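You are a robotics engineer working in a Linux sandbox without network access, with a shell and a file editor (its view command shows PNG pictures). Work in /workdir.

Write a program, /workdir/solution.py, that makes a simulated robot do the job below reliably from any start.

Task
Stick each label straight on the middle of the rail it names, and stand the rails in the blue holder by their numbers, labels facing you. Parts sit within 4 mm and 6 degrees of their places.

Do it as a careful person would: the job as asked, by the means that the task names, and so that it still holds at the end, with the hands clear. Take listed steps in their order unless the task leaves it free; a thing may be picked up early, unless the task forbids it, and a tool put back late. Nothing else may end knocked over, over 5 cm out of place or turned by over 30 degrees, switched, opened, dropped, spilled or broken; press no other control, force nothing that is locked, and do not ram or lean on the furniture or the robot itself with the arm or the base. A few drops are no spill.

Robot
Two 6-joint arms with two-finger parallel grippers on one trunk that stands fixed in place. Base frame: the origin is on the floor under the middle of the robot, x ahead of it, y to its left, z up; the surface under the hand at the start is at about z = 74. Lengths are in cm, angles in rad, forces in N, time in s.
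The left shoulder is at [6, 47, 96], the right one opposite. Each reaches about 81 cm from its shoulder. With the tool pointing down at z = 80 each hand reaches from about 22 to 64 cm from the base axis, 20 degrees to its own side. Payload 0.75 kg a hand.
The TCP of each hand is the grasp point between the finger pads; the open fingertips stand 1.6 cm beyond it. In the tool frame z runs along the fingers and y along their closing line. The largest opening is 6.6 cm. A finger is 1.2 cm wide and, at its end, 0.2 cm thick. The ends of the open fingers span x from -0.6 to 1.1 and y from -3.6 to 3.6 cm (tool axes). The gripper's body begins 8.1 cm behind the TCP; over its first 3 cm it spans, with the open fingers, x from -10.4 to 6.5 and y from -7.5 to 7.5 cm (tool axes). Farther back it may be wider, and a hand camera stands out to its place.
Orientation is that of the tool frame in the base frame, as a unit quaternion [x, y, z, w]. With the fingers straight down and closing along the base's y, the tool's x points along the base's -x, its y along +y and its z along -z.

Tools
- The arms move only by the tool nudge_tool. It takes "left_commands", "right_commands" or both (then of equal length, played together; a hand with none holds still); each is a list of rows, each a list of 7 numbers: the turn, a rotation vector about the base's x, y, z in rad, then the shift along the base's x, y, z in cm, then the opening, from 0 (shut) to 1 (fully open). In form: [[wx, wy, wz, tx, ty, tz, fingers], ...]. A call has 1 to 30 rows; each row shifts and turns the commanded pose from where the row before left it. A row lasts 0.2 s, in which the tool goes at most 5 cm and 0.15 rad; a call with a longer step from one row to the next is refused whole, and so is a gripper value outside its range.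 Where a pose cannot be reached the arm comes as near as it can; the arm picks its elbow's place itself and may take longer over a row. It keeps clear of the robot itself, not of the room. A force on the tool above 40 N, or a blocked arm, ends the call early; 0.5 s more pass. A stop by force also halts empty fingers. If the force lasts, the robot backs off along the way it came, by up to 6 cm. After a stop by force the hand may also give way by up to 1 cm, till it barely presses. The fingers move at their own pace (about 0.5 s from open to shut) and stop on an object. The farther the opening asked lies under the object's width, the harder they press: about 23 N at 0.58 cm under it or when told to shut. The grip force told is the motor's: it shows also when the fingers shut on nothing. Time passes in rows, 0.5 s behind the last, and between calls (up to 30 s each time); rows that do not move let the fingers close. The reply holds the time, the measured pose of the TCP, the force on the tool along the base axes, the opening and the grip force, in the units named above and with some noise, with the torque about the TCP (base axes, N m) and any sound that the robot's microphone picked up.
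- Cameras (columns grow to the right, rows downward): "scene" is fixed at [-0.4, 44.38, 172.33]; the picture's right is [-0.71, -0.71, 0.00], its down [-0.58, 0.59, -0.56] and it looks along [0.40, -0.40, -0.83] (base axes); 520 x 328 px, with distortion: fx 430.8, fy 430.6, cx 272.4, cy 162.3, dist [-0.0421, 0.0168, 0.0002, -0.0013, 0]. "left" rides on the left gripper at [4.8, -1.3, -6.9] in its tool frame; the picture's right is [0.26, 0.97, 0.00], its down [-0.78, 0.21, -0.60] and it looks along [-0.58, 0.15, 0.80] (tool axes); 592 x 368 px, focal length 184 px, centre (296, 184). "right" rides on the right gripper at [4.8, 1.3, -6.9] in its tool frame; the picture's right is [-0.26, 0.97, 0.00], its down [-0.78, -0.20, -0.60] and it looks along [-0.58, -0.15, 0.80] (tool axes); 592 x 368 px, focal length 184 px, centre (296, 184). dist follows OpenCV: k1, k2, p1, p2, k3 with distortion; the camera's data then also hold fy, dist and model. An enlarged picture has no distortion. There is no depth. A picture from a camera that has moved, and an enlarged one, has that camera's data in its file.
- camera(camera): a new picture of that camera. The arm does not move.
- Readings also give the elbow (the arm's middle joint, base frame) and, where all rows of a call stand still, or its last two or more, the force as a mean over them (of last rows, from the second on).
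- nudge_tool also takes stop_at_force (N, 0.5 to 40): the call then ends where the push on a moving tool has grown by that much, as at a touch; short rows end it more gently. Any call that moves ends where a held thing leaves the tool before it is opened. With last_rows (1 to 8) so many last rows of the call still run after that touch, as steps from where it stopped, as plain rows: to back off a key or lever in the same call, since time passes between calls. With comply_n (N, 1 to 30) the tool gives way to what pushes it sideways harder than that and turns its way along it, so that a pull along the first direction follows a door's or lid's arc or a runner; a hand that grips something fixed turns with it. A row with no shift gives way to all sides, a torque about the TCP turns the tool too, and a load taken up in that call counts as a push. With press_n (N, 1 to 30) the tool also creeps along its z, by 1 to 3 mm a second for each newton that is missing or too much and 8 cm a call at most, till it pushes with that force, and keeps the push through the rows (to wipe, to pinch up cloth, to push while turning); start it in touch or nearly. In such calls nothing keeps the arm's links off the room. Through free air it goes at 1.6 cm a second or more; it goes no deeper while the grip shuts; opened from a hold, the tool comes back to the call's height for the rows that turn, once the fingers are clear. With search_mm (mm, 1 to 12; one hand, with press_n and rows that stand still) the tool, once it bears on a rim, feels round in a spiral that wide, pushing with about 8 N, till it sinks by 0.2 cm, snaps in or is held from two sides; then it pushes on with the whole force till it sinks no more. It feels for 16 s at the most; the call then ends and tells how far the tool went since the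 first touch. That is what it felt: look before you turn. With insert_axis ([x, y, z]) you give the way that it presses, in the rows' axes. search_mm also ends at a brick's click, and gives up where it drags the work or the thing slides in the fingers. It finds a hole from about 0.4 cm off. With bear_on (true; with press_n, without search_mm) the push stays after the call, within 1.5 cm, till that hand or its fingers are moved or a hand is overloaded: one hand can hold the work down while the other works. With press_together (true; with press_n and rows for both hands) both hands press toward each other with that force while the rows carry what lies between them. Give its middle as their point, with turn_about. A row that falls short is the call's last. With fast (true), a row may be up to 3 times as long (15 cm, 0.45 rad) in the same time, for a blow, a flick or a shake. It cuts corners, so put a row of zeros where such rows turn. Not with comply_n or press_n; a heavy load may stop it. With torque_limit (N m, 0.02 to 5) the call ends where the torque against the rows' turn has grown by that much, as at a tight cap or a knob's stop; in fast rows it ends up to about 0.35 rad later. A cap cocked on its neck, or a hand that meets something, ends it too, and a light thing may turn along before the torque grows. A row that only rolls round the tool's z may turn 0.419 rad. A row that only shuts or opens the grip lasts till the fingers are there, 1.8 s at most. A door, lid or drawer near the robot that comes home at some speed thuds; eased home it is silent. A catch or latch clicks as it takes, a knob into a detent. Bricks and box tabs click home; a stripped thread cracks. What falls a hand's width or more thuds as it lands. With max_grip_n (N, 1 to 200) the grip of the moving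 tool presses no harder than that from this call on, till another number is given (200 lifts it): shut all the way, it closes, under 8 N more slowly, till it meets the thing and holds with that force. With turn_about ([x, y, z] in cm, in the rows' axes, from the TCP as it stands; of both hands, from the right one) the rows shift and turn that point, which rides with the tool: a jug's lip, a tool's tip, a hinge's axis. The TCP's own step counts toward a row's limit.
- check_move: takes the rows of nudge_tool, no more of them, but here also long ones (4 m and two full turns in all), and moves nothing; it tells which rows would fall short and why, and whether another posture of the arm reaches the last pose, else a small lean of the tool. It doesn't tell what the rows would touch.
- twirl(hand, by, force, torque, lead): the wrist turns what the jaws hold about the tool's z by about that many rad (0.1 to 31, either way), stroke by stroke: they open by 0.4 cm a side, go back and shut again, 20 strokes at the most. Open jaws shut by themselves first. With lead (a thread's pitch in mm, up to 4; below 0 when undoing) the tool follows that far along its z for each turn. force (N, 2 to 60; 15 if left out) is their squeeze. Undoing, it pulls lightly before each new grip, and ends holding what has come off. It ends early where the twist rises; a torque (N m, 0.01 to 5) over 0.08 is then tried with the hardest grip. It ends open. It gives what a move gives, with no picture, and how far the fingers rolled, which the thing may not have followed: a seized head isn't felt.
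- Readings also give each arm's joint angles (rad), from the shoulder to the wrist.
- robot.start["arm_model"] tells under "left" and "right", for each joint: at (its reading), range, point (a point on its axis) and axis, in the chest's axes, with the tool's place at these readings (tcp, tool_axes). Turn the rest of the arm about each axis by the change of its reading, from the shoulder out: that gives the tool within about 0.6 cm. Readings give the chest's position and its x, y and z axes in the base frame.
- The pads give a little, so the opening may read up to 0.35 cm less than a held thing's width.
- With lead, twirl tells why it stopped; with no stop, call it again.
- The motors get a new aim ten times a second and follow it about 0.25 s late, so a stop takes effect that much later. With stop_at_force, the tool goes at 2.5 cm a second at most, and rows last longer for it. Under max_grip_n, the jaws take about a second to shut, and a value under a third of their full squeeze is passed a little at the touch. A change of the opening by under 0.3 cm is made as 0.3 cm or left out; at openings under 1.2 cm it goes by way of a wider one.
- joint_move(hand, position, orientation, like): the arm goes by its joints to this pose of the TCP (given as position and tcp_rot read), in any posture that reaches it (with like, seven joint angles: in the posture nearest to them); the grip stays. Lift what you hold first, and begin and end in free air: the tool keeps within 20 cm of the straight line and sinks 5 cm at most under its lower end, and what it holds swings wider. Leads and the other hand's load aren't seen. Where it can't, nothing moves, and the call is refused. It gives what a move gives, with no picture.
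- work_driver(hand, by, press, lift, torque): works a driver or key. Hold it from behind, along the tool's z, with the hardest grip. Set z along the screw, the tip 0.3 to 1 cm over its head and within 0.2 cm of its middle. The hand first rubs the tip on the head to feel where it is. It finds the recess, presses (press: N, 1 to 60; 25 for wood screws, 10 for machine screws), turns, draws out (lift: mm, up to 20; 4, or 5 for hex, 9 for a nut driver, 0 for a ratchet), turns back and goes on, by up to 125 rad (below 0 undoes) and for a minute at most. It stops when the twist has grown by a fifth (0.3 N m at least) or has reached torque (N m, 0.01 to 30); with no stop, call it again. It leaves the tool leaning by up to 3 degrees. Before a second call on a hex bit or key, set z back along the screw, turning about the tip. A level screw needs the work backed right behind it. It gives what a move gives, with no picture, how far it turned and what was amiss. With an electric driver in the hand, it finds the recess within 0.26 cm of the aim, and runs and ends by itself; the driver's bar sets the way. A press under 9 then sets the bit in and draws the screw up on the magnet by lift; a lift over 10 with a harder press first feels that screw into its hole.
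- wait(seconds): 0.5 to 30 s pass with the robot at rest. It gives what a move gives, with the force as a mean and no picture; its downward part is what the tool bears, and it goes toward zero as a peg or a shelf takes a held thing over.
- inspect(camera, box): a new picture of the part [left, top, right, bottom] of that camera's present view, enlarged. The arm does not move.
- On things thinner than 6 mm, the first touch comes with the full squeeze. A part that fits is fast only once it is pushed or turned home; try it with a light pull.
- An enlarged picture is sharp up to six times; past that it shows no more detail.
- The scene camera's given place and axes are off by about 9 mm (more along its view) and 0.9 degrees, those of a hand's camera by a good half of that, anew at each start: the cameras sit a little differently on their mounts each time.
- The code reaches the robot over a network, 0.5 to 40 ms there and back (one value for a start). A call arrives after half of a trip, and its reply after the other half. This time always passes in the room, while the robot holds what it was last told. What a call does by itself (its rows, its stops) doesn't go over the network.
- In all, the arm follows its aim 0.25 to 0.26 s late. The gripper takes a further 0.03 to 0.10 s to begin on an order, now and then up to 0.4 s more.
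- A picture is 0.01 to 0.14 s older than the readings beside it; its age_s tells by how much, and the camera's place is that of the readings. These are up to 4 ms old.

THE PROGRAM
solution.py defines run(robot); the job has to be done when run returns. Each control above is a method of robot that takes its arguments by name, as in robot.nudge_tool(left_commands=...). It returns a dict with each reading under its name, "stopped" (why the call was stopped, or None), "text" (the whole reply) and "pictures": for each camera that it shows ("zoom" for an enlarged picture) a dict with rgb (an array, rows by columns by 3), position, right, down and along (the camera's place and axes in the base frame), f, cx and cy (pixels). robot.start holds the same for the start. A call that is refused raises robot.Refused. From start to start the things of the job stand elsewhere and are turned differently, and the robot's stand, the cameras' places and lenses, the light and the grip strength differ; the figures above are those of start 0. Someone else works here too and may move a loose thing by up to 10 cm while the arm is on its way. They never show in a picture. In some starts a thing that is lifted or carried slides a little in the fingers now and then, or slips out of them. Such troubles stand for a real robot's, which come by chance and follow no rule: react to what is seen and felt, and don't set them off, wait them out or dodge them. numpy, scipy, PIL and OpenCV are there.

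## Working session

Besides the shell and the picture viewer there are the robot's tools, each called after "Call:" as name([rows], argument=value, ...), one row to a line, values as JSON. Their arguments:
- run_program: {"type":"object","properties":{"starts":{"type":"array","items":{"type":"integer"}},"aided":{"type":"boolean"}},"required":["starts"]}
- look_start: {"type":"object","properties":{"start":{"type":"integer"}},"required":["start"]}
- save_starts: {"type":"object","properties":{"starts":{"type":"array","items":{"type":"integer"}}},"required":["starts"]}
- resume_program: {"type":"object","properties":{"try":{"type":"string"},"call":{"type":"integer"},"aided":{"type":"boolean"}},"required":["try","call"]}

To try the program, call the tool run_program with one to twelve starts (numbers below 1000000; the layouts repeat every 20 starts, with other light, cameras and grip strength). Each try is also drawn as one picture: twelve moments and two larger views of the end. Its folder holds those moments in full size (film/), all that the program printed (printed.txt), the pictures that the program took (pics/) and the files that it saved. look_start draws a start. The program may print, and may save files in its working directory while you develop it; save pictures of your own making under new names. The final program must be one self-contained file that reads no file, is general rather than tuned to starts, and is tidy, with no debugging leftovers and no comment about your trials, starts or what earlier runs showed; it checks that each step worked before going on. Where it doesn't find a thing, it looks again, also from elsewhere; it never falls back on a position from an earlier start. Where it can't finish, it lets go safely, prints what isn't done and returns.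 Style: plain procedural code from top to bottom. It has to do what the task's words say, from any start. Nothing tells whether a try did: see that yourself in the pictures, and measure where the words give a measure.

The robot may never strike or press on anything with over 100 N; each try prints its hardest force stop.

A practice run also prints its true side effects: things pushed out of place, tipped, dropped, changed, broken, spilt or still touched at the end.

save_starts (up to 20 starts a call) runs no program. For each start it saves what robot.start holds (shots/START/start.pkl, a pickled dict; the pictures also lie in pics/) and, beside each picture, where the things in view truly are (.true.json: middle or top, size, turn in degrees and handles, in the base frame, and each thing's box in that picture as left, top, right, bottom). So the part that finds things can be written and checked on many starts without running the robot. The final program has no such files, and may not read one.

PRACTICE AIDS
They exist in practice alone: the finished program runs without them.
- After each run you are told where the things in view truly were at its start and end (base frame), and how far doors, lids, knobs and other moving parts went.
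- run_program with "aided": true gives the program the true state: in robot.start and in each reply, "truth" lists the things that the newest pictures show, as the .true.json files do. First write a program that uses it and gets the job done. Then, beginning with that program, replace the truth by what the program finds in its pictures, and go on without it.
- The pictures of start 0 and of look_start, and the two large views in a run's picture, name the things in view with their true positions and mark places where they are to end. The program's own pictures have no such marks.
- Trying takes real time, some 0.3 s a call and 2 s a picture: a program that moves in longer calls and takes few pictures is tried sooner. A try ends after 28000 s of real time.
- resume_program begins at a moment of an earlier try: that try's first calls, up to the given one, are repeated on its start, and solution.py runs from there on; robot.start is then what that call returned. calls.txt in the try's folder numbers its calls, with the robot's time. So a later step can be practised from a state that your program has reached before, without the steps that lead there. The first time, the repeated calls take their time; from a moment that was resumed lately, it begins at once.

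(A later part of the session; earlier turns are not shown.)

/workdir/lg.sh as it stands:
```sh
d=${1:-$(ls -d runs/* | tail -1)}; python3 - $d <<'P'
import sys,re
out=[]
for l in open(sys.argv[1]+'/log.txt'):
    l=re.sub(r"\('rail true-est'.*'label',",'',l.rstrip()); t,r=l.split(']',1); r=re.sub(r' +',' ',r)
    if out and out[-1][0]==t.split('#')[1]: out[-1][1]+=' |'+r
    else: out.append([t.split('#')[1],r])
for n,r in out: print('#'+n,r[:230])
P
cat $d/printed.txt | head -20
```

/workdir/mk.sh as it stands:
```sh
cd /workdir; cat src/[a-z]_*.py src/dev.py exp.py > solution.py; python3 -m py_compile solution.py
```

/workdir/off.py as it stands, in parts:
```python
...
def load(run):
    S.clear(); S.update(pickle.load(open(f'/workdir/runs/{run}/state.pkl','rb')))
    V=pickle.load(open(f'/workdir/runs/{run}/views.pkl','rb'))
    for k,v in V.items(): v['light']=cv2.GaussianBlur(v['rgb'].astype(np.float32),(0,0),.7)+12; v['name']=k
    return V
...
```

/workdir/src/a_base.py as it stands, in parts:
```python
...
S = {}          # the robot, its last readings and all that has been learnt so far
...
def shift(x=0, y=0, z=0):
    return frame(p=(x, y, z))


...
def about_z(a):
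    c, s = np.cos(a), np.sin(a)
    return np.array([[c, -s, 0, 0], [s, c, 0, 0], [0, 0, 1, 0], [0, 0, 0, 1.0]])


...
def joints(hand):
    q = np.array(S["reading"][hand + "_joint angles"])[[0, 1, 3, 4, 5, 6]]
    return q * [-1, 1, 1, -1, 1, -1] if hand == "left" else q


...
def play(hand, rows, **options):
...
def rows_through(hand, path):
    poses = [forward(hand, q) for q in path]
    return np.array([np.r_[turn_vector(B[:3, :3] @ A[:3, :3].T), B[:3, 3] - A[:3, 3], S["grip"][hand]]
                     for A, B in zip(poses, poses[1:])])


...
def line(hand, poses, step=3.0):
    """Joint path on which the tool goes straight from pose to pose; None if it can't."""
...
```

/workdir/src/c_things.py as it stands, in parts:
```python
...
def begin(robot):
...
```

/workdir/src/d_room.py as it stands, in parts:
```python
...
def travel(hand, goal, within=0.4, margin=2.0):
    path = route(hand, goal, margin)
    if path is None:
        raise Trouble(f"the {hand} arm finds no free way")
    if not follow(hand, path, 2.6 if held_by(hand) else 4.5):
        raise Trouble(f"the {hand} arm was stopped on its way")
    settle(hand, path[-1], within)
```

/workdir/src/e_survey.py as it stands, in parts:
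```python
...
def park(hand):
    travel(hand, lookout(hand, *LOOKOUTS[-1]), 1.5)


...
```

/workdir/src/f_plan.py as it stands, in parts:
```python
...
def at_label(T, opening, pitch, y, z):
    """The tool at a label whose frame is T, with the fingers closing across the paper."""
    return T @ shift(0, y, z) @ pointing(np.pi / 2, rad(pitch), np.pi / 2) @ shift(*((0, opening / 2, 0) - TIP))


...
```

View /workdir/v/m1.png

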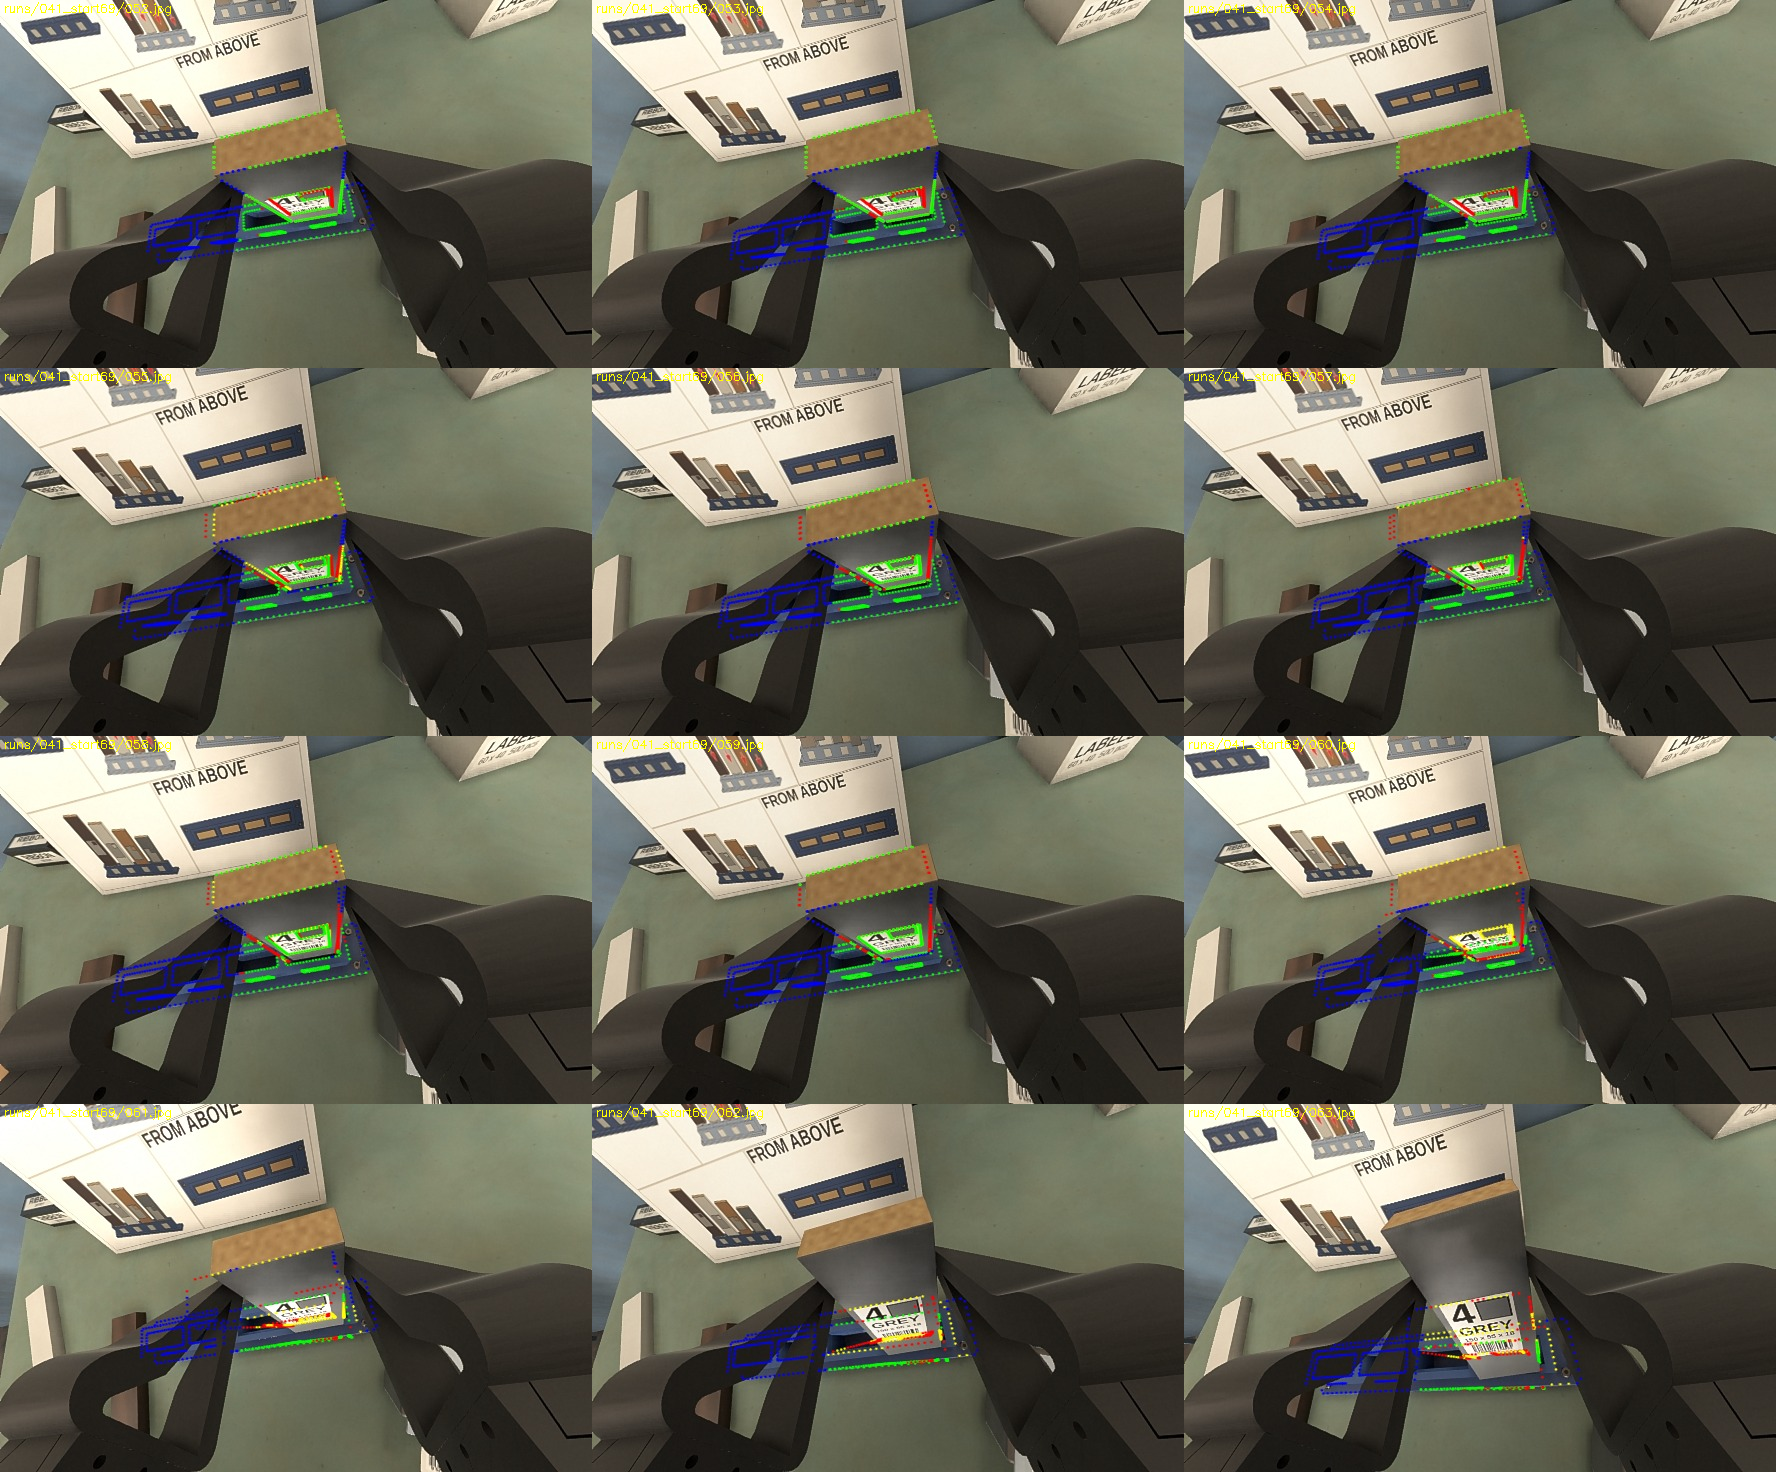

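```bash
cd /workdir; bash lg.sh runs/041_start67 | cut -c1-260 | awk -F'[# ]' '($2>=56 && $2<=63) || ($2>=98 && $2<=112)' | head -40; echo; bash lg.sh runs/041_start61 | cut -c1-330 | awk -F'[# ]' '($2>=57 && $2<=72) || ($2>=100 && $2<=107) || ($2>=136 && $2<=142)'
```

```text
#56  slip [ 0. -0.17 0.44 -0.06 0. 0. ] | end [ 0.15 -2.49 0.06] [-4.4, -1.7, 1.5]
#57  slip [ 0.01 -0.17 0.46 -0.07 0. -0. ] | end [-0.04 -3.81 -0.04] [1.1, 1.0, 2.3]
#58  standing [-0.04 -0.13 0.05 -0.01 0. -0. ] 206 0.99 | carry oak right [ 36. -24.]
#59  check oak [ 0.02 -0.08 0. ]
#60  check oak [ 0.02 -0.01 0. ] | shut [38.93 7.62 75.76] [6.5, 14.1, 3.3] gap 5.42 33.0
#61  slip [-0.01 0.04 0.25 0.02 -0. 0.01]
#62  slip [-0. 0.13 0.28 0.01 -0. 0.01]
#63  check oak [-0.04 -0.05 -0. ] | short {65: 0} | pick oak 65
#99  check white [ 0. -0.01 -0. ] | shut [39.47 19.39 76.25] [3.3, -4.8, -0.2] gap 5.42 32.7
#100  slip [ 0. -0.04 0.07 -0.01 0. -0.01]
#101  slip [-0.01 -0.03 0.07 -0.01 -0. -0. ] | SETBACK the left arm can't reach | reading None [5.42, 6.32] | truth [[34.2, -21.0, 75.8], -165.0, 1]
#102  slip [-0.01 -0.03 0.06 -0. -0. -0. ]
#105  check white [-0. 0.76 -0.02] | carry white left [ 34. -21.]
#108  check white [-0.02 -0.07 0. ] | SETBACK the left arm can't reach | reading None [6.6, 6.32] | truth [[39.9, 24.1, 76.3], 4.0, 7] | carry white left [ 34. -21.]
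#111  check white [ 0.01 -0.02 -0. ] | SETBACK the left arm can't reach | reading None [6.6, 6.32] | truth [[39.9, 24.1, 76.3], 4.0, 7] | carry walnut right [ 36. -24.]

#57  slip [ 0.01 -0.06 0.21 -0.04 0. 0.01] | end [ 0.04 -2.38 0.07] [-0.3, -0.2, 2.7]
#58  slip [ 0.01 -0.05 0.21 -0.04 0. 0.01] | end [ 0.1 -4.05 0.09] [1.7, -0.3, 3.0]
#59  standing [ 0.12 -0.14 0.07 -0.01 -0. 0. ] 208 1.0 | carry oak right [ 30. -24.]
#60  check oak [-0.08 0.07 -0. ]
#61  check oak [ 0.01 0.08 -0. ] | shut [32.75 9.29 78.19] [-4.0, -14.3, 1.3] gap 0.0 26.0 | SETBACK the oak rail is not in the fingers | reading None [6.6, 0.0] | truth [[32.8, 8.7, 74.9], -95.0, 0]
#62  carry oak right [ 30. -24.]
#63  check oak [-0.03 0.09 -0. ]
#64  check oak [0.02 0.01 0. ] | shut [32.5 8.52 76.27] [2.0, 4.8, 0.9] gap 5.43 32.6
#65  slip [-0. 0.01 0.1 0.01 0. -0. ] | SETBACK the right arm was stopped on its way | reading stopped in row 5 (right hand): the held thing left the tool; the commanded pose is now the measured one [6.6, 0.0] | truth [[32.6, 7.2, 74.
#66  carry oak right [ 30. -24.]
#67  check oak [-5.64 7.16 -0.02] | SETBACK the oak is not where it was | reading None [6.6, 6.57] | truth [[40.7, 11.1, 74.9], -103.0, 0] | carry white left [ 32. -21.]
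#68  check white [ 0.02 -0.02 -0. ]
#69  check white [ 0.05 0.04 -0. ] | shut [37.7 24.16 76. ] [-1.3, 0.3, 1.8] gap 5.43 33.0
#70  slip [-0.02 -0.09 -0.02 0.01 -0. 0.01]
#71  slip [-0.03 -0.06 -0. 0.01 -0. 0.01]
#72  check white [ 0.03 -0.01 -0. ] | short {75: 0} | pick white 75
#100  slip [ 0.01 -0.05 0.37 -0.03 0. 0. ] | end [ 0.08 -2.39 0.06] [0.5, 0.7, 2.0]
#101  slip [-0. -0.06 0.42 -0.04 0. 0. ] | end [ 0.05 -3.86 0. ] [0.4, 0.9, 1.6]
#102  standing [ 0.1 -0.11 0.07 -0.01 0.01 0. ] 164 0.86 | carry walnut right [ 26. -24.]
#103  check walnut [-0.03 0.16 0. ]
#104  check walnut [ 0.01 0.11 -0. ] | shut [35.36 -3.82 76.08] [-4.2, -4.6, 2.8] gap 5.45 32.5
#105  slip [-0. -0.04 0.11 0.02 -0. 0. ] | SETBACK the right arm was stopped on its way | reading stopped in row 4 (right hand): the held thing left the tool; the commanded pose is now the measured one [6.6, 0.0] | truth [[25.9, -23.1,
#106  short {75: 1.0, 80: 0} | pick walnut 80
#107  check dispenser [ 0.01 -0.02 0. ]
#136  slip [-0.05 -0.26 -0.04 -0.13 -0.01 -0. ] | end [ 0.05 -3.94 0.12] [-1.6, -1.9, 0.6]
#137  standing [ 0.07 -0.07 0.05 -0.01 -0.01 0. ] 247 0.97 | carry oak left [ 28. -21.]
#138  check oak [ 0.18 -0.12 -0. ]
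#139  check oak [-0.01 -0.05 -0. ] | shut [37.07 11.57 75.98] [-2.0, 4.5, 1.9] gap 5.42 32.8
#140  slip [-0.01 0.01 -0.08 0.01 0. 0. ]
#141  slip [-0.02 0.28 -0.39 -0.05 0. 0.01]
#142  check oak [-0.57 0.28 -0.02] | short {75: 1.1, 80: 0.4} | pick oak 80
```

View /workdir/runs/041_start67/film.png

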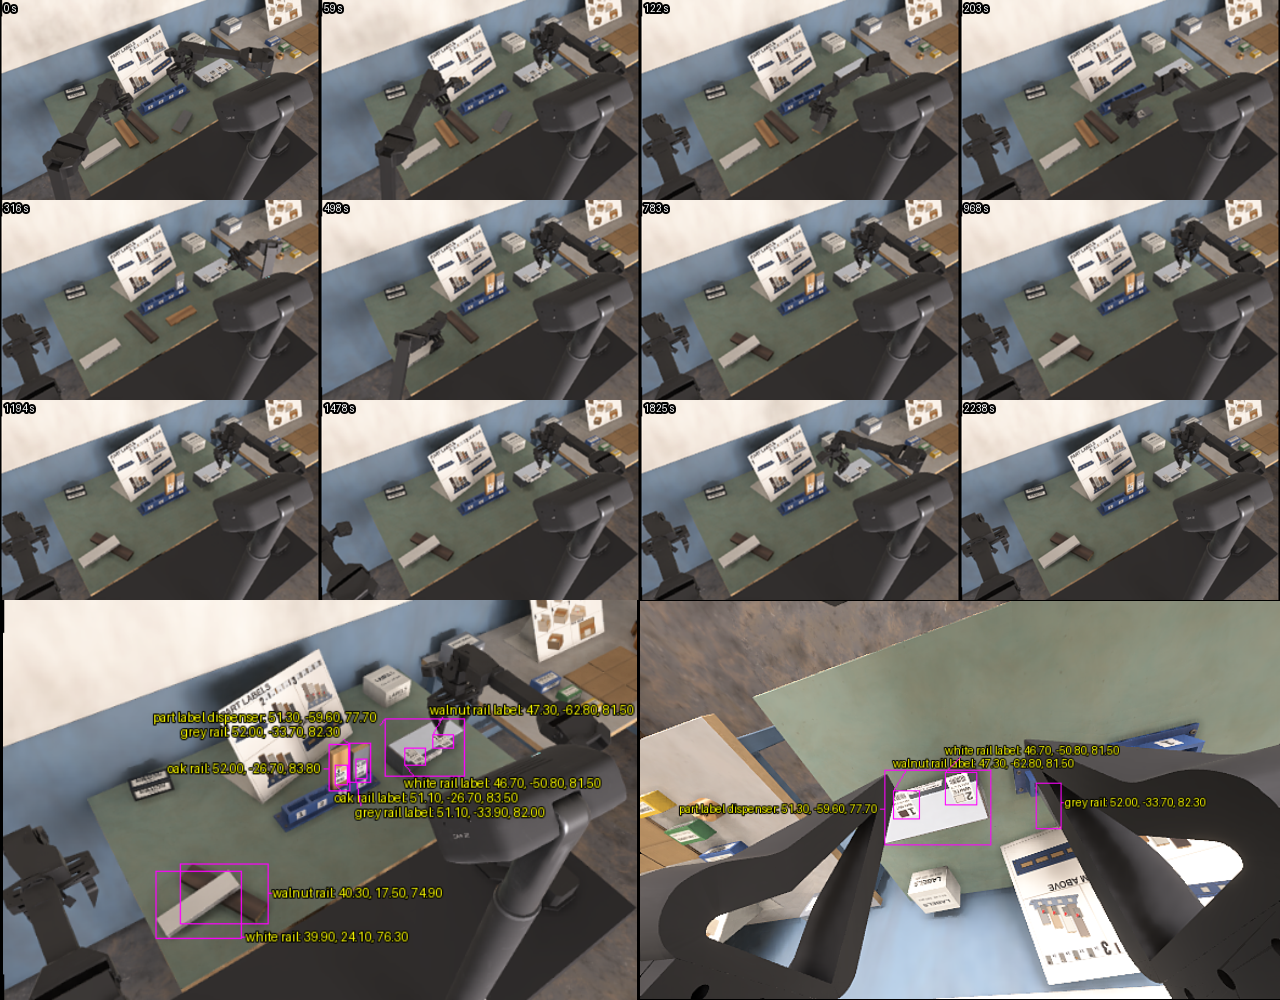

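```bash
cd /workdir; cat off.py; python3 - <<'E'
import pickle,numpy as np
np.set_printoptions(precision=2,suppress=True)
for r,ks in (('041_start67',['059','060','100','101','102','106','108']),('041_start61',['060','061','062','063','064','065','103','104'])):
    V=pickle.load(open(f'runs/{r}/views.pkl','rb'))
    for k in ks: print(r,k,V[k]['hand'],V[k]['q'])
E
grep -n "" runs/041_start61/calls.txt | sed -n '1,3p'; grep -n -i "short\|stopp" runs/041_start6[17]/calls.txt | head
```

```text
import glob,sys,pickle,time
exec(''.join(open(f).read() for f in sorted(glob.glob('/workdir/src/[a-z]_*.py'))+['/workdir/src/dev.py']))
def load(run):
    S.clear(); S.update(pickle.load(open(f'/workdir/runs/{run}/state.pkl','rb')))
    V=pickle.load(open(f'/workdir/runs/{run}/views.pkl','rb'))
    for k,v in V.items(): v['light']=cv2.GaussianBlur(v['rgb'].astype(np.float32),(0,0),.7)+12; v['name']=k
    return V
def montage(ims,cols,scale=1,out='v/m1.png'):
    ims=[cv2.resize(i,None,fx=scale,fy=scale,interpolation=cv2.INTER_AREA) for i in ims]; h=max(i.shape[0] for i in ims); w=max(i.shape[1] for i in ims)
    M=np.zeros((h*((len(ims)+cols-1)//cols),w*cols,3),np.uint8)
    for k,i in enumerate(ims): M[k//cols*h:k//cols*h+i.shape[0],k%cols*w:k%cols*w+i.shape[1]]=i
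    cv2.imwrite(out,M)
PAL=np.array([(60,160,60),(30,50,110),(255,255,255),(0,160,255),(130,130,130),(255,60,0),(200,0,200),(0,0,0)],np.uint8)
041_start67 059 right [ 1.15  1.14  0.62 -0.47  1.2  -1.84]
041_start67 060 right [ 1.15  1.17  0.63 -0.47  1.15 -1.81]
041_start67 100 left [-0.84  0.78  1.33  0.32  1.46 -2.59]
041_start67 101 left [-1.16  1.14  0.58 -0.09  0.89  0.19]
041_start67 102 left [-1.16  1.2   0.59 -0.09  0.83  0.2 ]
041_start67 106 left [-0.84  0.8   1.28  0.33  1.49 -2.57]
041_start67 108 left [-0.61  0.36  1.31 -0.01  1.58  1.57]
041_start61 060 right [ 1.28  1.1   0.68 -0.5   1.29  1.53]
041_start61 061 right [ 1.28  1.15  0.68 -0.51  1.25  1.56]
041_start61 062 right [1.09 0.9  0.37 0.07 1.73 0.07]
041_start61 063 right [ 1.28  1.09  0.68 -0.51  1.3   1.54]
041_start61 064 right [ 1.28  1.15  0.67 -0.51  1.27  1.56]
041_start61 065 right [ 1.28  1.11  0.66 -0.5   1.31  1.53]
041_start61 103 right [0.97 0.75 1.27 0.03 1.12 0.74]
041_start61 104 right [0.97 0.81 1.26 0.03 1.07 0.75]
1:1 5.0 s nudge_tool
2:2 10.3 s nudge_tool
3:3 15.1 s nudge_tool
```

```bash
cd /workdir; grep -E "#(11[89]|12[0-9])\] tip" runs/041_start64/log.txt | cut -c1-200;  grep -E "#(3[6-9]|4[0-7])\] tip" runs/041_start64/log.txt | cut -c1-200; d=runs/041_start64; python3 - <<'E'
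import cv2,numpy as np
ims=[cv2.resize(cv2.imread(f'runs/041_start64/{k}.jpg')[60:260,170:430],None,fx=2,fy=2) for k in (118,120,124,125,126,127)]+[cv2.resize(cv2.imread(f'runs/041_start69/{k:03d}.jpg')[60:260,170:430],None,fx=2,fy=2) for k in (45,46,47)]
cv2.imwrite('v/m1.png',np.vstack([np.hstack(ims[k:k+3]) for k in (0,3,6)]))
E
```

```text
[624s #118] tip [ 0.18 -1.36  2.05] ('rail true-est', [-0.34, 0.11], [26.5, -12.2], 'label', [0.1, 0.8, 2.3])
[626s #119] tip [ 0.11 -1.54  2.  ] ('rail true-est', [-0.35, 0.11], [26.5, -12.2], 'label', [0.1, 0.4, 2.3])
[629s #120] tip [-0.13 -1.66  1.81] ('rail true-est', [-0.35, 0.13], [26.5, -12.2], 'label', [-0.2, 0.4, 2.2])
[631s #121] tip [-0.11 -1.79  1.39] ('rail true-est', [-0.34, 0.17], [26.6, -12.1], 'label', [-0.2, 0.2, 2.0])
[634s #122] tip [-0.12 -1.79  1.23] ('rail true-est', [-0.34, 0.2], [26.6, -12.1], 'label', [-0.2, 0.2, 1.9])
[636s #123] tip [-0.15 -1.83  1.15] ('rail true-est', [-0.42, 0.11], [26.8, -11.7], 'label', [-0.1, 0.3, 1.8])
[639s #124] tip [-0.21 -1.88  0.95] ('rail true-est', [-0.39, 0.13], [26.9, -11.4], 'label', [-0.1, 0.3, 1.7])
[641s #125] tip [-0.17 -2.44  0.2 ] ('rail true-est', [-0.32, 0.2], [26.9, -11.2], 'label', [-0.2, -0.1, 1.4])
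[645s #126] tip [-0.13 -2.7   0.15] ('rail true-est', [-0.38, 0.1], [27.0, -10.6], 'label', [-0.09, 0.4, 0.9])
[649s #127] tip [-0.05 -3.31  0.09] ('rail true-est', [-0.38, 0.04], [27.0, -10.5], 'label', [-0.09, 0.4, 0.9])
[653s #128] tip [ 0.05 -3.53  0.76] ('rail true-est', [-0.37, 0.03], [27.0, -10.5], 'label', [-0.09, 0.4, 0.9])
[657s #129] tip [-0.17 -4.83  2.89] ('rail true-est', [-0.34, 0.06], [27.0, -10.7], 'label', [-0.19, 0.4, 0.9])
[190s #36] tip [-0.07 -1.73  2.17] ('rail true-est', [-0.27, 0.19], [28.4, -12.1], 'label', [-0.0, 0.5, 2.2])
[192s #37] tip [-0.03 -1.68  2.01] ('rail true-est', [-0.26, 0.17], [28.4, -12.1], 'label', [-0.0, 0.5, 2.1])
[194s #38] tip [-0.04 -1.68  2.1 ] ('rail true-est', [-0.28, 0.17], [28.5, -11.9], 'label', [-0.0, 0.5, 2.2])
[197s #39] tip [-0.03 -1.76  1.72] ('rail true-est', [-0.34, 0.15], [28.6, -11.6], 'label', [-0.0, 0.5, 2.0])
[200s #40] tip [-0.03 -1.85  1.42] ('rail true-est', [-0.28, 0.17], [28.6, -11.3], 'label', [-0.01, 0.5, 1.8])
[202s #41] tip [-0.03 -1.86  1.21] ('rail true-est', [-0.29, 0.12], [28.7, -10.9], 'label', [-0.01, 0.5, 1.8])
[204s #42] tip [-0.01 -1.93  1.12] ('rail true-est', [-0.3, 0.19], [28.8, -10.6], 'label', [-0.0, 0.4, 1.7])
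[207s #43] tip [-0.06 -2.48  0.32] ('rail true-est', [-0.3, 0.19], [28.7, -10.4], 'label', [-0.0, 0.1, 1.3])
[211s #44] tip [ 0.1  -2.63  0.14] ('rail true-est', [-0.19, 0.1], [28.6, -9.7], 'label', [-0.0, 0.2, 1.2])
[216s #45] tip [ 0.23 -2.82  0.24] ('rail true-est', [-0.07, 0.05], [28.6, -9.1], 'label', [0.0, 0.2, 1.3])
[220s #46] tip [-0.03 -2.81  0.73] ('rail true-est', [-0.23, -0.06], [28.7, -8.3], 'label', [0.01, 0.3, 1.5])
[224s #47] tip [-0.18 -4.5   2.8 ] ('rail true-est', [-0.32, 0.08], [28.8, -8.3], 'label', [0.0, 0.1, 0.9])
```

View /workdir/v/m1.png

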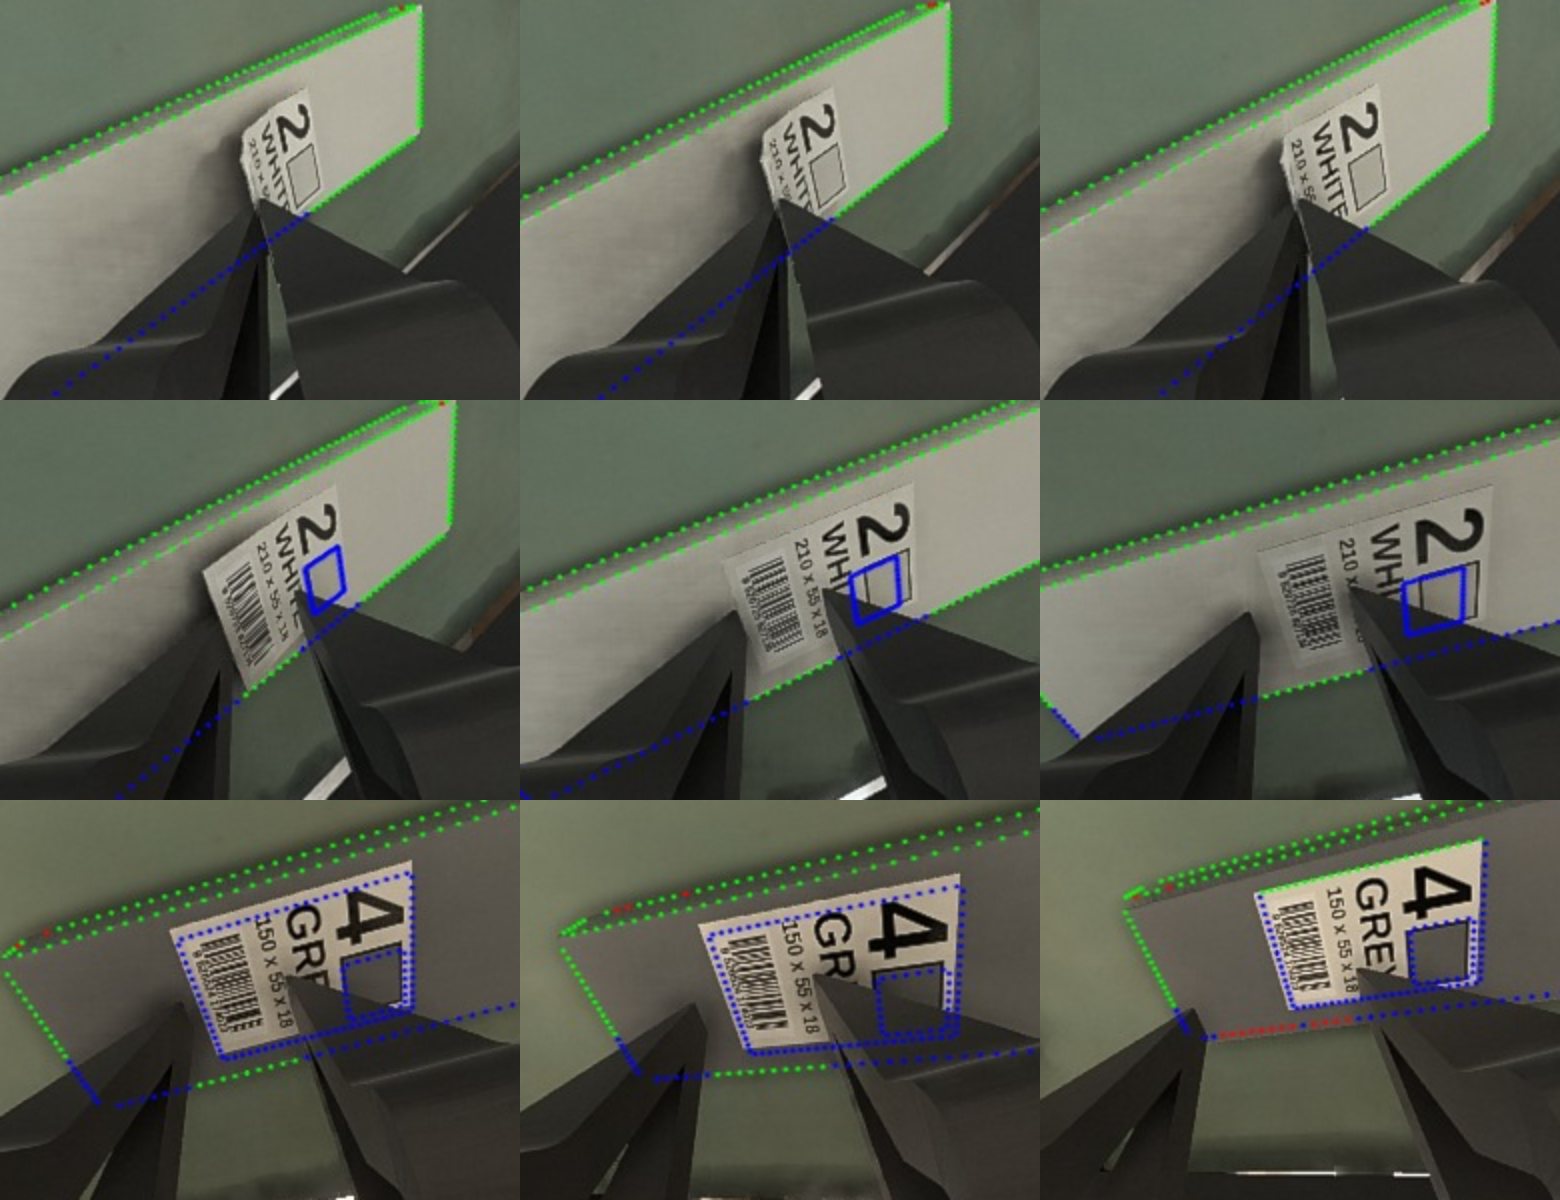

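```bash
cd /workdir; cat > sm4.py <<'E'
import sys,re,glob
for pat in sys.argv[1:]:
  for d in sorted(glob.glob(f'runs/{pat}*')):
    try: L=open(d+'/log.txt').read().split('\n')
    except: continue
    stage=None; prev=None
    for l in L:
        if not l: continue
        t,r=l.split(']',1); r=r.strip(); k=t.split('#')[1]; v=[float(x) for x in re.findall(r'-?\d+\.?\d*',r)]
        if r.startswith('pick'): seq=[d[9:]+'#'+k,r[5:]]; stage='pick'
        if r.startswith('depth'): seq.append(f'd{v[0]}')
        if r.startswith('match'): m=v
        if r.startswith('tip') and len(v)>=10:
            mv=0 if prev is None else ((v[5]-prev[0])**2+(v[6]-prev[1])**2)**.5; prev=v[5:7]
            last=f'[t{v[1]:.1f}/{v[2]:.1f} m{m[1]:.2f} L{v[8]:.1f}/{v[9]:.1f} r{mv:.1f}]'
            if stage=='go': seq.append(last)
        if r.startswith('aim'): stage='go'; seq.append(last)
        if r.startswith('LABEL'): print(' '.join(seq)); stage=None
E
python3 sm4.py 041
```

```text
start61#26 grey 70 d0.44 [t-2.1/1.2 m0.21 L0.3/1.7 r0.3] [t-2.6/0.4 m0.02 L0.1/1.3 r0.3] [t-2.8/0.2 m-0.00 L0.1/1.3 r0.6] [t-3.0/0.3 m-0.03 L-0.0/1.3 r0.5] [t-2.9/0.7 m-0.09 L0.1/1.4 r0.8] [t-4.8/3.0 m-0.01 L-0.0/0.9 r0.1] [t-3.1/4.1 m-0.01 L-0.0/0.9 r0.1]
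start61#72 white 75 d0.6 [t-1.9/1.0 m0.10 L0.3/1.7 r0.0] [t-2.4/0.2 m0.13 L0.1/1.3 r0.4] [t-3.0/0.2 m0.09 L0.1/0.9 r0.1] [t-3.3/0.3 m0.09 L0.1/0.9 r0.0] [t-3.4/0.7 m0.08 L0.1/0.9 r0.0] [t-4.8/2.8 m0.07 L0.0/0.9 r0.2] [t-3.0/4.1 m0.05 L0.0/0.9 r0.0]
start61#106 walnut 80 d0.65 [t-2.1/0.9 m-0.23 L0.2/1.7 r0.1] [t-3.0/0.1 m-0.18 L-0.2/1.2 r0.0] [t-3.2/0.1 m-0.16 L-0.2/1.1 r0.0] [t-3.4/0.4 m-0.16 L-0.2/0.9 r0.0] [t-3.8/0.8 m-0.41 L-0.2/0.9 r0.0] [t-4.9/3.1 m-0.39 L-0.2/0.9 r0.2] [t-3.6/4.3 m-0.23 L-0.2/0.9 r0.0]
start61#142 oak 80 d0.62 [t-2.1/1.0 m-0.09 L0.1/1.7 r0.0] [t-2.7/0.2 m-0.11 L-0.1/1.3 r0.3] [t-2.9/0.2 m-0.12 L-0.1/1.3 r0.5] [t-2.9/0.4 m-0.16 L-0.1/1.5 r0.4] [t-2.8/0.7 m-0.17 L0.1/1.6 r0.8] [t-4.7/3.1 m-0.27 L-0.3/0.9 r0.1] [t-3.6/4.2 m-0.28 L-0.3/0.9 r0.0]
start64#26 grey 70 d0.24 [t-1.9/1.1 m0.16 L0.4/1.7 r0.3] [t-2.5/0.3 m0.19 L0.1/1.3 r0.2] [t-2.6/0.1 m0.16 L0.2/1.2 r0.7] [t-2.8/0.2 m0.13 L0.2/1.3 r0.6] [t-2.8/0.7 m-0.05 L0.3/1.5 r0.8] [t-4.5/2.8 m0.08 L0.1/0.9 r0.1] [t-3.2/4.2 m0.08 L0.1/0.9 r0.0]
start64#64 oak 70 d0.24 [t-2.2/1.1 m0.02 L0.1/1.7 r0.0] [t-2.8/0.2 m-0.14 L-0.2/1.2 r0.3] [t-3.0/0.2 m-0.19 L-0.1/1.2 r0.4] [t-3.4/0.1 m-0.19 L-0.2/0.9 r0.0] [t-3.5/0.7 m-0.22 L-0.2/0.9 r0.0] [t-5.0/3.0 m-0.21 L-0.2/0.9 r0.2] [t-3.5/4.1 m-0.21 L-0.2/0.9 r0.0]
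start64#109 white 70 d0.75 [t-1.9/0.9 m0.00 L0.3/1.7 r0.3] [t-2.4/0.2 m-0.01 L-0.1/1.4 r0.2] [t-2.7/0.1 m0.48 L0.4/0.9 r0.6] [t-3.3/0.1 m0.47 L0.4/0.9 r0.1] [t-3.5/0.8 m0.42 L0.4/0.9 r0.0] [t-4.8/2.9 m0.42 L0.4/0.9 r0.2] [t-2.8/4.1 m0.40 L0.4/0.9 r0.0]
start64#147 walnut 75 d0.39 [t-1.9/1.1 m0.14 L0.4/1.7 r0.4] [t-2.5/0.2 m0.15 L0.2/1.3 r0.2] [t-3.1/0.2 m0.15 L0.1/1.0 r0.1] [t-3.2/0.1 m0.13 L0.1/1.0 r0.1] [t-3.4/0.7 m0.12 L0.1/0.9 r0.0] [t-4.9/2.8 m0.08 L0.1/0.9 r0.1] [t-3.2/4.1 m0.07 L0.1/0.9 r0.0]
start67#28 grey 65 d0.32 [t-2.3/1.1 m-0.31 L-0.1/1.7 r0.1] [t-2.8/0.2 m-0.29 L-0.2/1.2 r0.3] [t-3.3/0.3 m-0.25 L-0.3/1.0 r0.0] [t-3.6/0.4 m-0.29 L-0.3/1.0 r0.0] [t-3.8/0.7 m-0.33 L-0.3/0.9 r0.0] [t-5.1/3.0 m-0.34 L-0.3/0.9 r0.2] [t-3.8/4.3 m-0.32 L-0.3/0.9 r0.0]
start67#63 oak 65 d0.37 [t-2.2/1.1 m-0.22 L0.1/1.8 r0.1] [t-2.9/0.3 m-0.24 L-0.2/1.3 r0.1] [t-3.1/0.2 m-0.23 L-0.2/0.9 r0.0] [t-3.4/0.3 m-0.27 L-0.2/0.9 r0.0] [t-3.5/0.7 m-0.27 L-0.2/0.9 r0.0] [t-5.2/2.8 m-0.27 L-0.3/0.9 r0.3] [t-3.7/4.2 m-0.28 L-0.3/0.9 r0.0]
start69#93 oak 65 d0.39 [t-2.2/1.1 m-0.13 L0.1/1.7 r0.3] [t-2.7/0.3 m-0.15 L-0.2/1.3 r0.2] [t-2.9/0.3 m-0.14 L-0.1/1.4 r0.8] [t-3.0/0.4 m-0.17 L-0.1/1.4 r0.7] [t-3.0/0.7 m-0.20 L-0.1/1.6 r0.9] [t-4.2/3.1 m-0.26 L-0.1/0.9 r0.8] [t-3.7/4.2 m-0.25 L-0.2/0.9 r0.0]
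start69#131 white 65 d0.72 [t-1.8/1.1 m-0.08 L0.2/1.7 r0.1] [t-2.3/0.4 m-0.06 L0.0/1.4 r0.3] [t-2.5/0.3 m-0.03 L-0.1/1.4 r0.3] [t-2.8/0.3 m-0.04 L-0.0/1.5 r0.3] [t-2.7/0.6 m-0.08 L0.1/1.6 r0.4] [t-4.2/2.9 m0.08 L-0.2/0.9 r0.2] [t-3.6/4.2 m-0.19 L-0.1/0.9 r0.1]
```

```bash
cd /workdir; cat > exp.py <<'E'
def run(robot):
    begin(robot); h='right'; park(h)
    T=at_label(shift(30,-20,96)@about_z(np.pi),0,50,0,0)
    travel(h,T,0.4)
    c=joints(h)+S['lead'][h]; D=[]
    step=np.array([0.001,0.002,0.002,0.002,0.002,0.002])
    for sgn,n in ((1,12),(-1,24),(1,24),(-1,24),(1,24)):
        for k in range(n):
            play(h,rows_through(h,[c,c+sgn*step])); c=c+sgn*step; D.append(np.r_[c,joints(h)])
    np.save('hyst.npy',np.array(D))
E
bash mk.sh
```

```text
(no output)
```

Call:
run_program(starts=[40,41,42], aided=true)

```text
start 40: the program ran to its end; ended at 96 s after 111 calls; force stops 0; side effects: none; picture: runs/042_start40/film.png
truly, at the start (base frame, cm): walnut rail middle [40.4, 14.3, 74.9], turned -94.0 degrees; walnut rail label middle [30.7, -40.0, 81.6], turned -115.0 degrees; white rail middle [49.1, 38.4, 74.9], turned -83.0 degrees; white rail label middle [35.8, -29.1, 81.6], turned -115.0 degrees; oak rail middle [37.3, 25.0, 74.9], turned -81.0 degrees; oak rail label middle [28.2, -45.5, 81.6], turned -115.0 degrees; grey rail middle [33.8, -11.0, 74.9], turned -5.0 degrees; grey rail label middle [33.2, -34.6, 81.6], turned -115.0 degrees; ribbon box middle [75.0, 34.0, 76.5], turned -100.0 degrees; labelling leaflet middle [67.5, -6.7, 87.3], turned -85.0 degrees; part label dispenser middle [35.8, -39.0, 77.7], turned -115.0 degrees
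truly, at the end (base frame, cm): walnut rail middle [40.4, 14.3, 74.9], turned -94.0 degrees; walnut rail label middle [30.7, -40.0, 81.6], turned -115.0 degrees; white rail middle [49.1, 38.4, 74.9], turned -83.0 degrees; white rail label middle [35.8, -29.1, 81.6], turned -115.0 degrees; oak rail middle [37.3, 25.0, 74.9], turned -81.0 degrees; oak rail label middle [28.2, -45.5, 81.6], turned -115.0 degrees; grey rail middle [33.8, -11.0, 74.9], turned -5.0 degrees; grey rail label middle [33.2, -34.6, 81.6], turned -115.0 degrees; part label dispenser middle [35.8, -39.0, 77.7], turned -115.0 degrees; ribbon box middle [75.0, 34.0, 76.5], turned -100.0 degrees; labelling leaflet middle [67.5, -6.7, 87.3], turned -85.0 degrees

start 41: the program ran to its end; ended at 93 s after 111 calls; force stops 0; side effects: none; picture: runs/042_start41/film.png
truly, at the start (base frame, cm): walnut rail middle [38.5, -2.7, 74.9], turned -75.0 degrees; walnut rail label middle [25.1, -53.8, 81.6], turned -116.0 degrees; white rail middle [42.3, 23.5, 74.9], turned 79.0 degrees; white rail label middle [30.2, -43.0, 81.6], turned -116.0 degrees; oak rail middle [32.8, 8.7, 74.9], turned -95.0 degrees; oak rail label middle [22.5, -59.2, 81.6], turned -116.0 degrees; grey rail middle [26.2, -26.7, 74.9], turned -3.0 degrees; grey rail label middle [27.6, -48.4, 81.6], turned -116.0 degrees
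truly, at the end (base frame, cm): walnut rail middle [38.5, -2.7, 74.9], turned -75.0 degrees; walnut rail label middle [25.1, -53.8, 81.6], turned -116.0 degrees; white rail middle [42.3, 23.5, 74.9], turned 79.0 degrees; white rail label middle [30.2, -43.0, 81.6], turned -116.0 degrees; oak rail middle [32.8, 8.7, 74.9], turned -95.0 degrees; oak rail label middle [22.5, -59.2, 81.6], turned -116.0 degrees; grey rail middle [26.2, -26.7, 74.9], turned -3.0 degrees; grey rail label middle [27.6, -48.4, 81.6], turned -116.0 degrees; part label dispenser middle [30.1, -52.9, 77.7], turned -116.0 degrees; labelling leaflet middle [67.6, -30.3, 87.3], turned -98.0 degrees

start 42: the program ran to its end; ended at 91 s after 111 calls; force stops 0; side effects: none; picture: runs/042_start42/film.png
truly, at the start (base frame, cm): walnut rail middle [41.0, -0.6, 74.9], turned 93.0 degrees; walnut rail label middle [46.7, -60.6, 81.6], turned -82.0 degrees; white rail middle [43.7, 20.8, 74.9], turned -125.0 degrees; white rail label middle [45.0, -48.8, 81.6], turned -82.0 degrees; oak rail middle [36.8, 8.1, 74.9], turned -89.0 degrees; oak rail label middle [47.5, -66.6, 81.6], turned -82.0 degrees; grey rail middle [29.0, -24.1, 74.9], turned -93.0 degrees; grey rail label middle [45.8, -54.7, 81.6], turned -82.0 degrees
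truly, at the end (base frame, cm): walnut rail middle [41.0, -0.6, 74.9], turned 93.0 degrees; walnut rail label middle [46.7, -60.6, 81.6], turned -82.0 degrees; white rail middle [43.7, 20.8, 74.9], turned -125.0 degrees; white rail label middle [45.0, -48.8, 81.6], turned -82.0 degrees; oak rail middle [36.8, 8.1, 74.9], turned -89.0 degrees; oak rail label middle [47.5, -66.6, 81.6], turned -82.0 degrees; grey rail middle [29.0, -24.1, 74.9], turned -93.0 degrees; grey rail label middle [45.8, -54.7, 81.6], turned -82.0 degrees
```

```bash
cd /workdir; cat > pl1.py <<'E'
import numpy as np,cv2,sys,glob
rows=[]
for d in sorted(glob.glob(f'runs/{sys.argv[1]}*')):
    D=np.load(d+'/hyst.npy'); ims=[]
    for j in range(6):
        im=np.full((260,300,3),255,np.uint8); e=D[:,j]-D[:,6+j]
        for g in (-.02,-.01,0,.01,.02): cv2.line(im,(0,int(130-g*5000)),(300,int(130-g*5000)),(200,200,200),1)
        P=np.c_[np.arange(len(e))*295/len(e),130-e*5000].astype(np.int32); cv2.polylines(im,[P],False,(200,0,0),1,cv2.LINE_AA); cv2.line(im,(299,0),(299,260),(0,0,0)); ims.append(im)
    rows.append(np.hstack(ims))
cv2.imwrite('v/m1.png',np.vstack(rows))
E
python3 pl1.py 042
```

```text
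(no output)
```

View /workdir/v/m1.png

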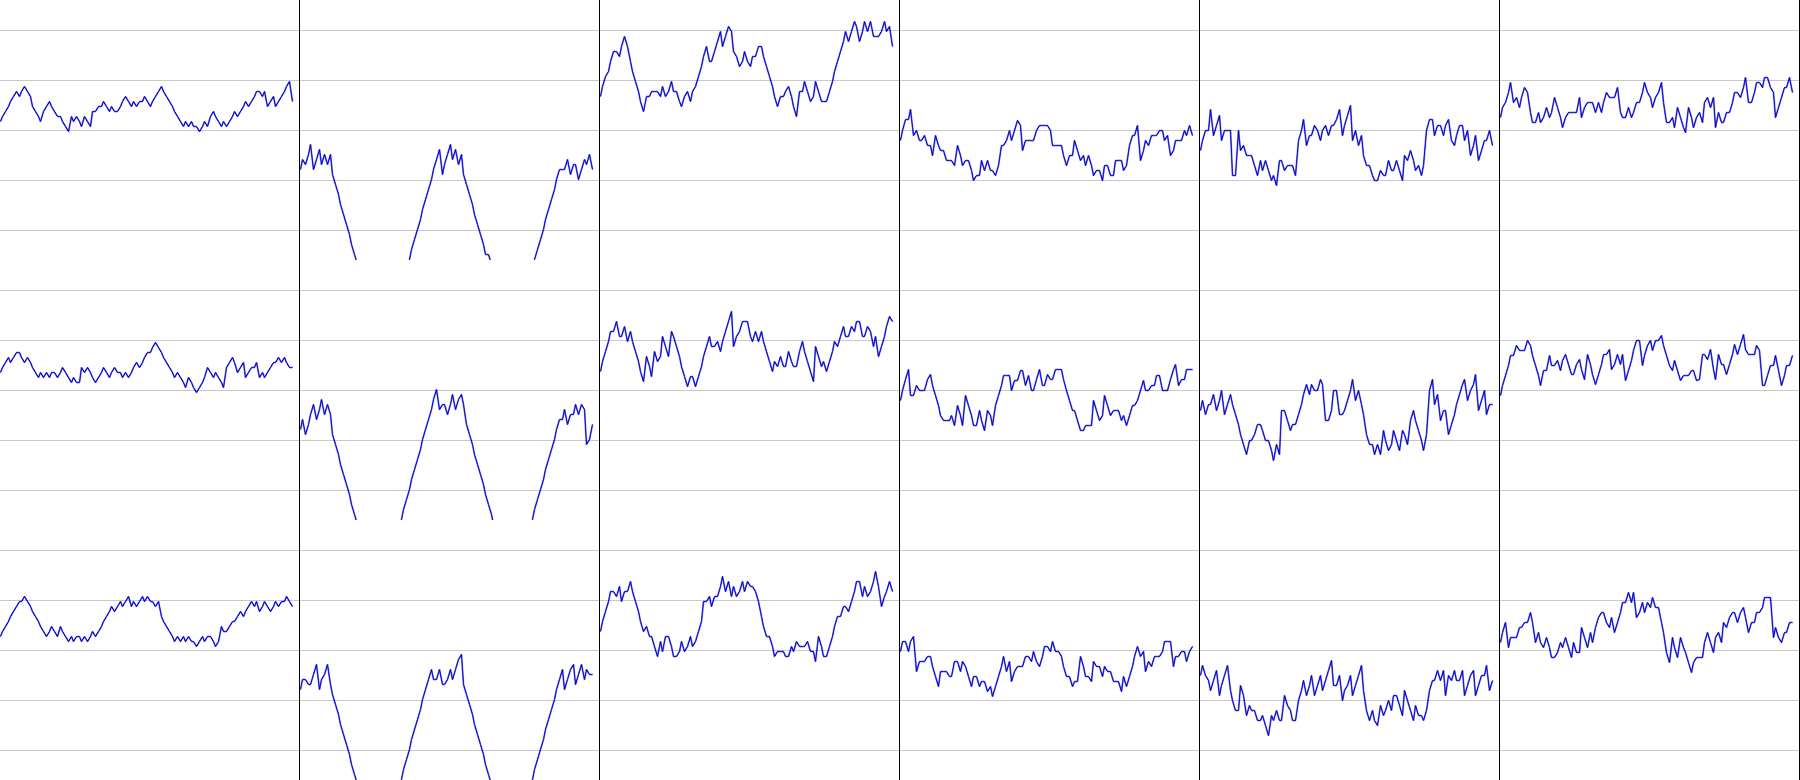

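```bash
cd /workdir; cat > sm5.py <<'E'
import sys,re,glob,numpy as np
for d in sorted(sum((glob.glob(f'runs/{p}*') for p in sys.argv[1:]),[])):
    try: L=open(d+'/log.txt').read().split('\n')
    except: continue
    out=[]; prev=None; n=0
    for i,l in enumerate(L):
        if not l: continue
        t,r=l.split(']',1); r=r.strip(); v=[float(x) for x in re.findall(r'-?\d+\.?\d*',r)]
        if r.startswith('shut'): prev=np.zeros(6); k=0; n+=1
        if r.startswith('slip') and prev is not None and len(v)==6:
            st='end' in L[i+1]; dv=np.array(v)-prev; prev=np.array(v); k+=1
            if abs(dv[1])>0.35 or (not st and dv[2]<-0.25): out.append(f"{n}{'S' if st else 'c'}{k}({dv[1]:.1f},{dv[2]:.1f})")
        if 'left the tool' in r: out.append(f'{n}OUT{k}')
    if n>3: print(d[5:],n,' '.join(out)[:200])
E
python3 sm5.py 03 041
```

```text
035_start40 7 6c2(0.1,-0.5)
035_start41 8 
036_start42 9 1c1(0.6,0.0) 4OUT0 7S2(-0.5,0.0) 7S3(-2.2,0.1) 7S4(2.2,-0.1) 7S7(-2.3,0.1) 8c2(3.0,-1.7)
036_start43 10 5c1(1.2,0.0) 5c2(-0.9,-0.0)
036_start45 9 
036_start46 8 
036_start47 6 1c1(-0.5,-0.2) 3S9(0.7,0.2) 3S13(0.6,0.2) 3S17(0.7,0.1) 4S9(0.9,0.1) 4S19(0.6,0.2) 4S23(0.9,0.1)
036_start48 7 6c2(-0.0,-1.1) 7S2(-0.5,0.0)
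041_start61 10 4OUT1 7OUT1 9c2(0.3,-0.3)
041_start64 8 1c1(-1.3,-0.5) 3c2(0.1,-0.4) 6S4(-2.3,0.1)
041_start67 5 
041_start69 8 2S5(0.4,0.1) 2S10(0.4,0.6) 2S11(-1.6,1.7) 2S13(-0.7,1.8) 3c2(0.1,-0.6) 7c2(0.1,-1.2) 8S2(-0.4,0.1)
```

```bash
cd /workdir; python3 - <<'E'
import cv2,numpy as np
ims=[cv2.resize(cv2.imread(f'runs/041_start64/{k}.jpg')[70:270,170:430],None,fx=2,fy=2) for k in (136,137,140)]
cv2.imwrite('v/m1.png',np.hstack(ims))
E
```

```text
(no output)
```

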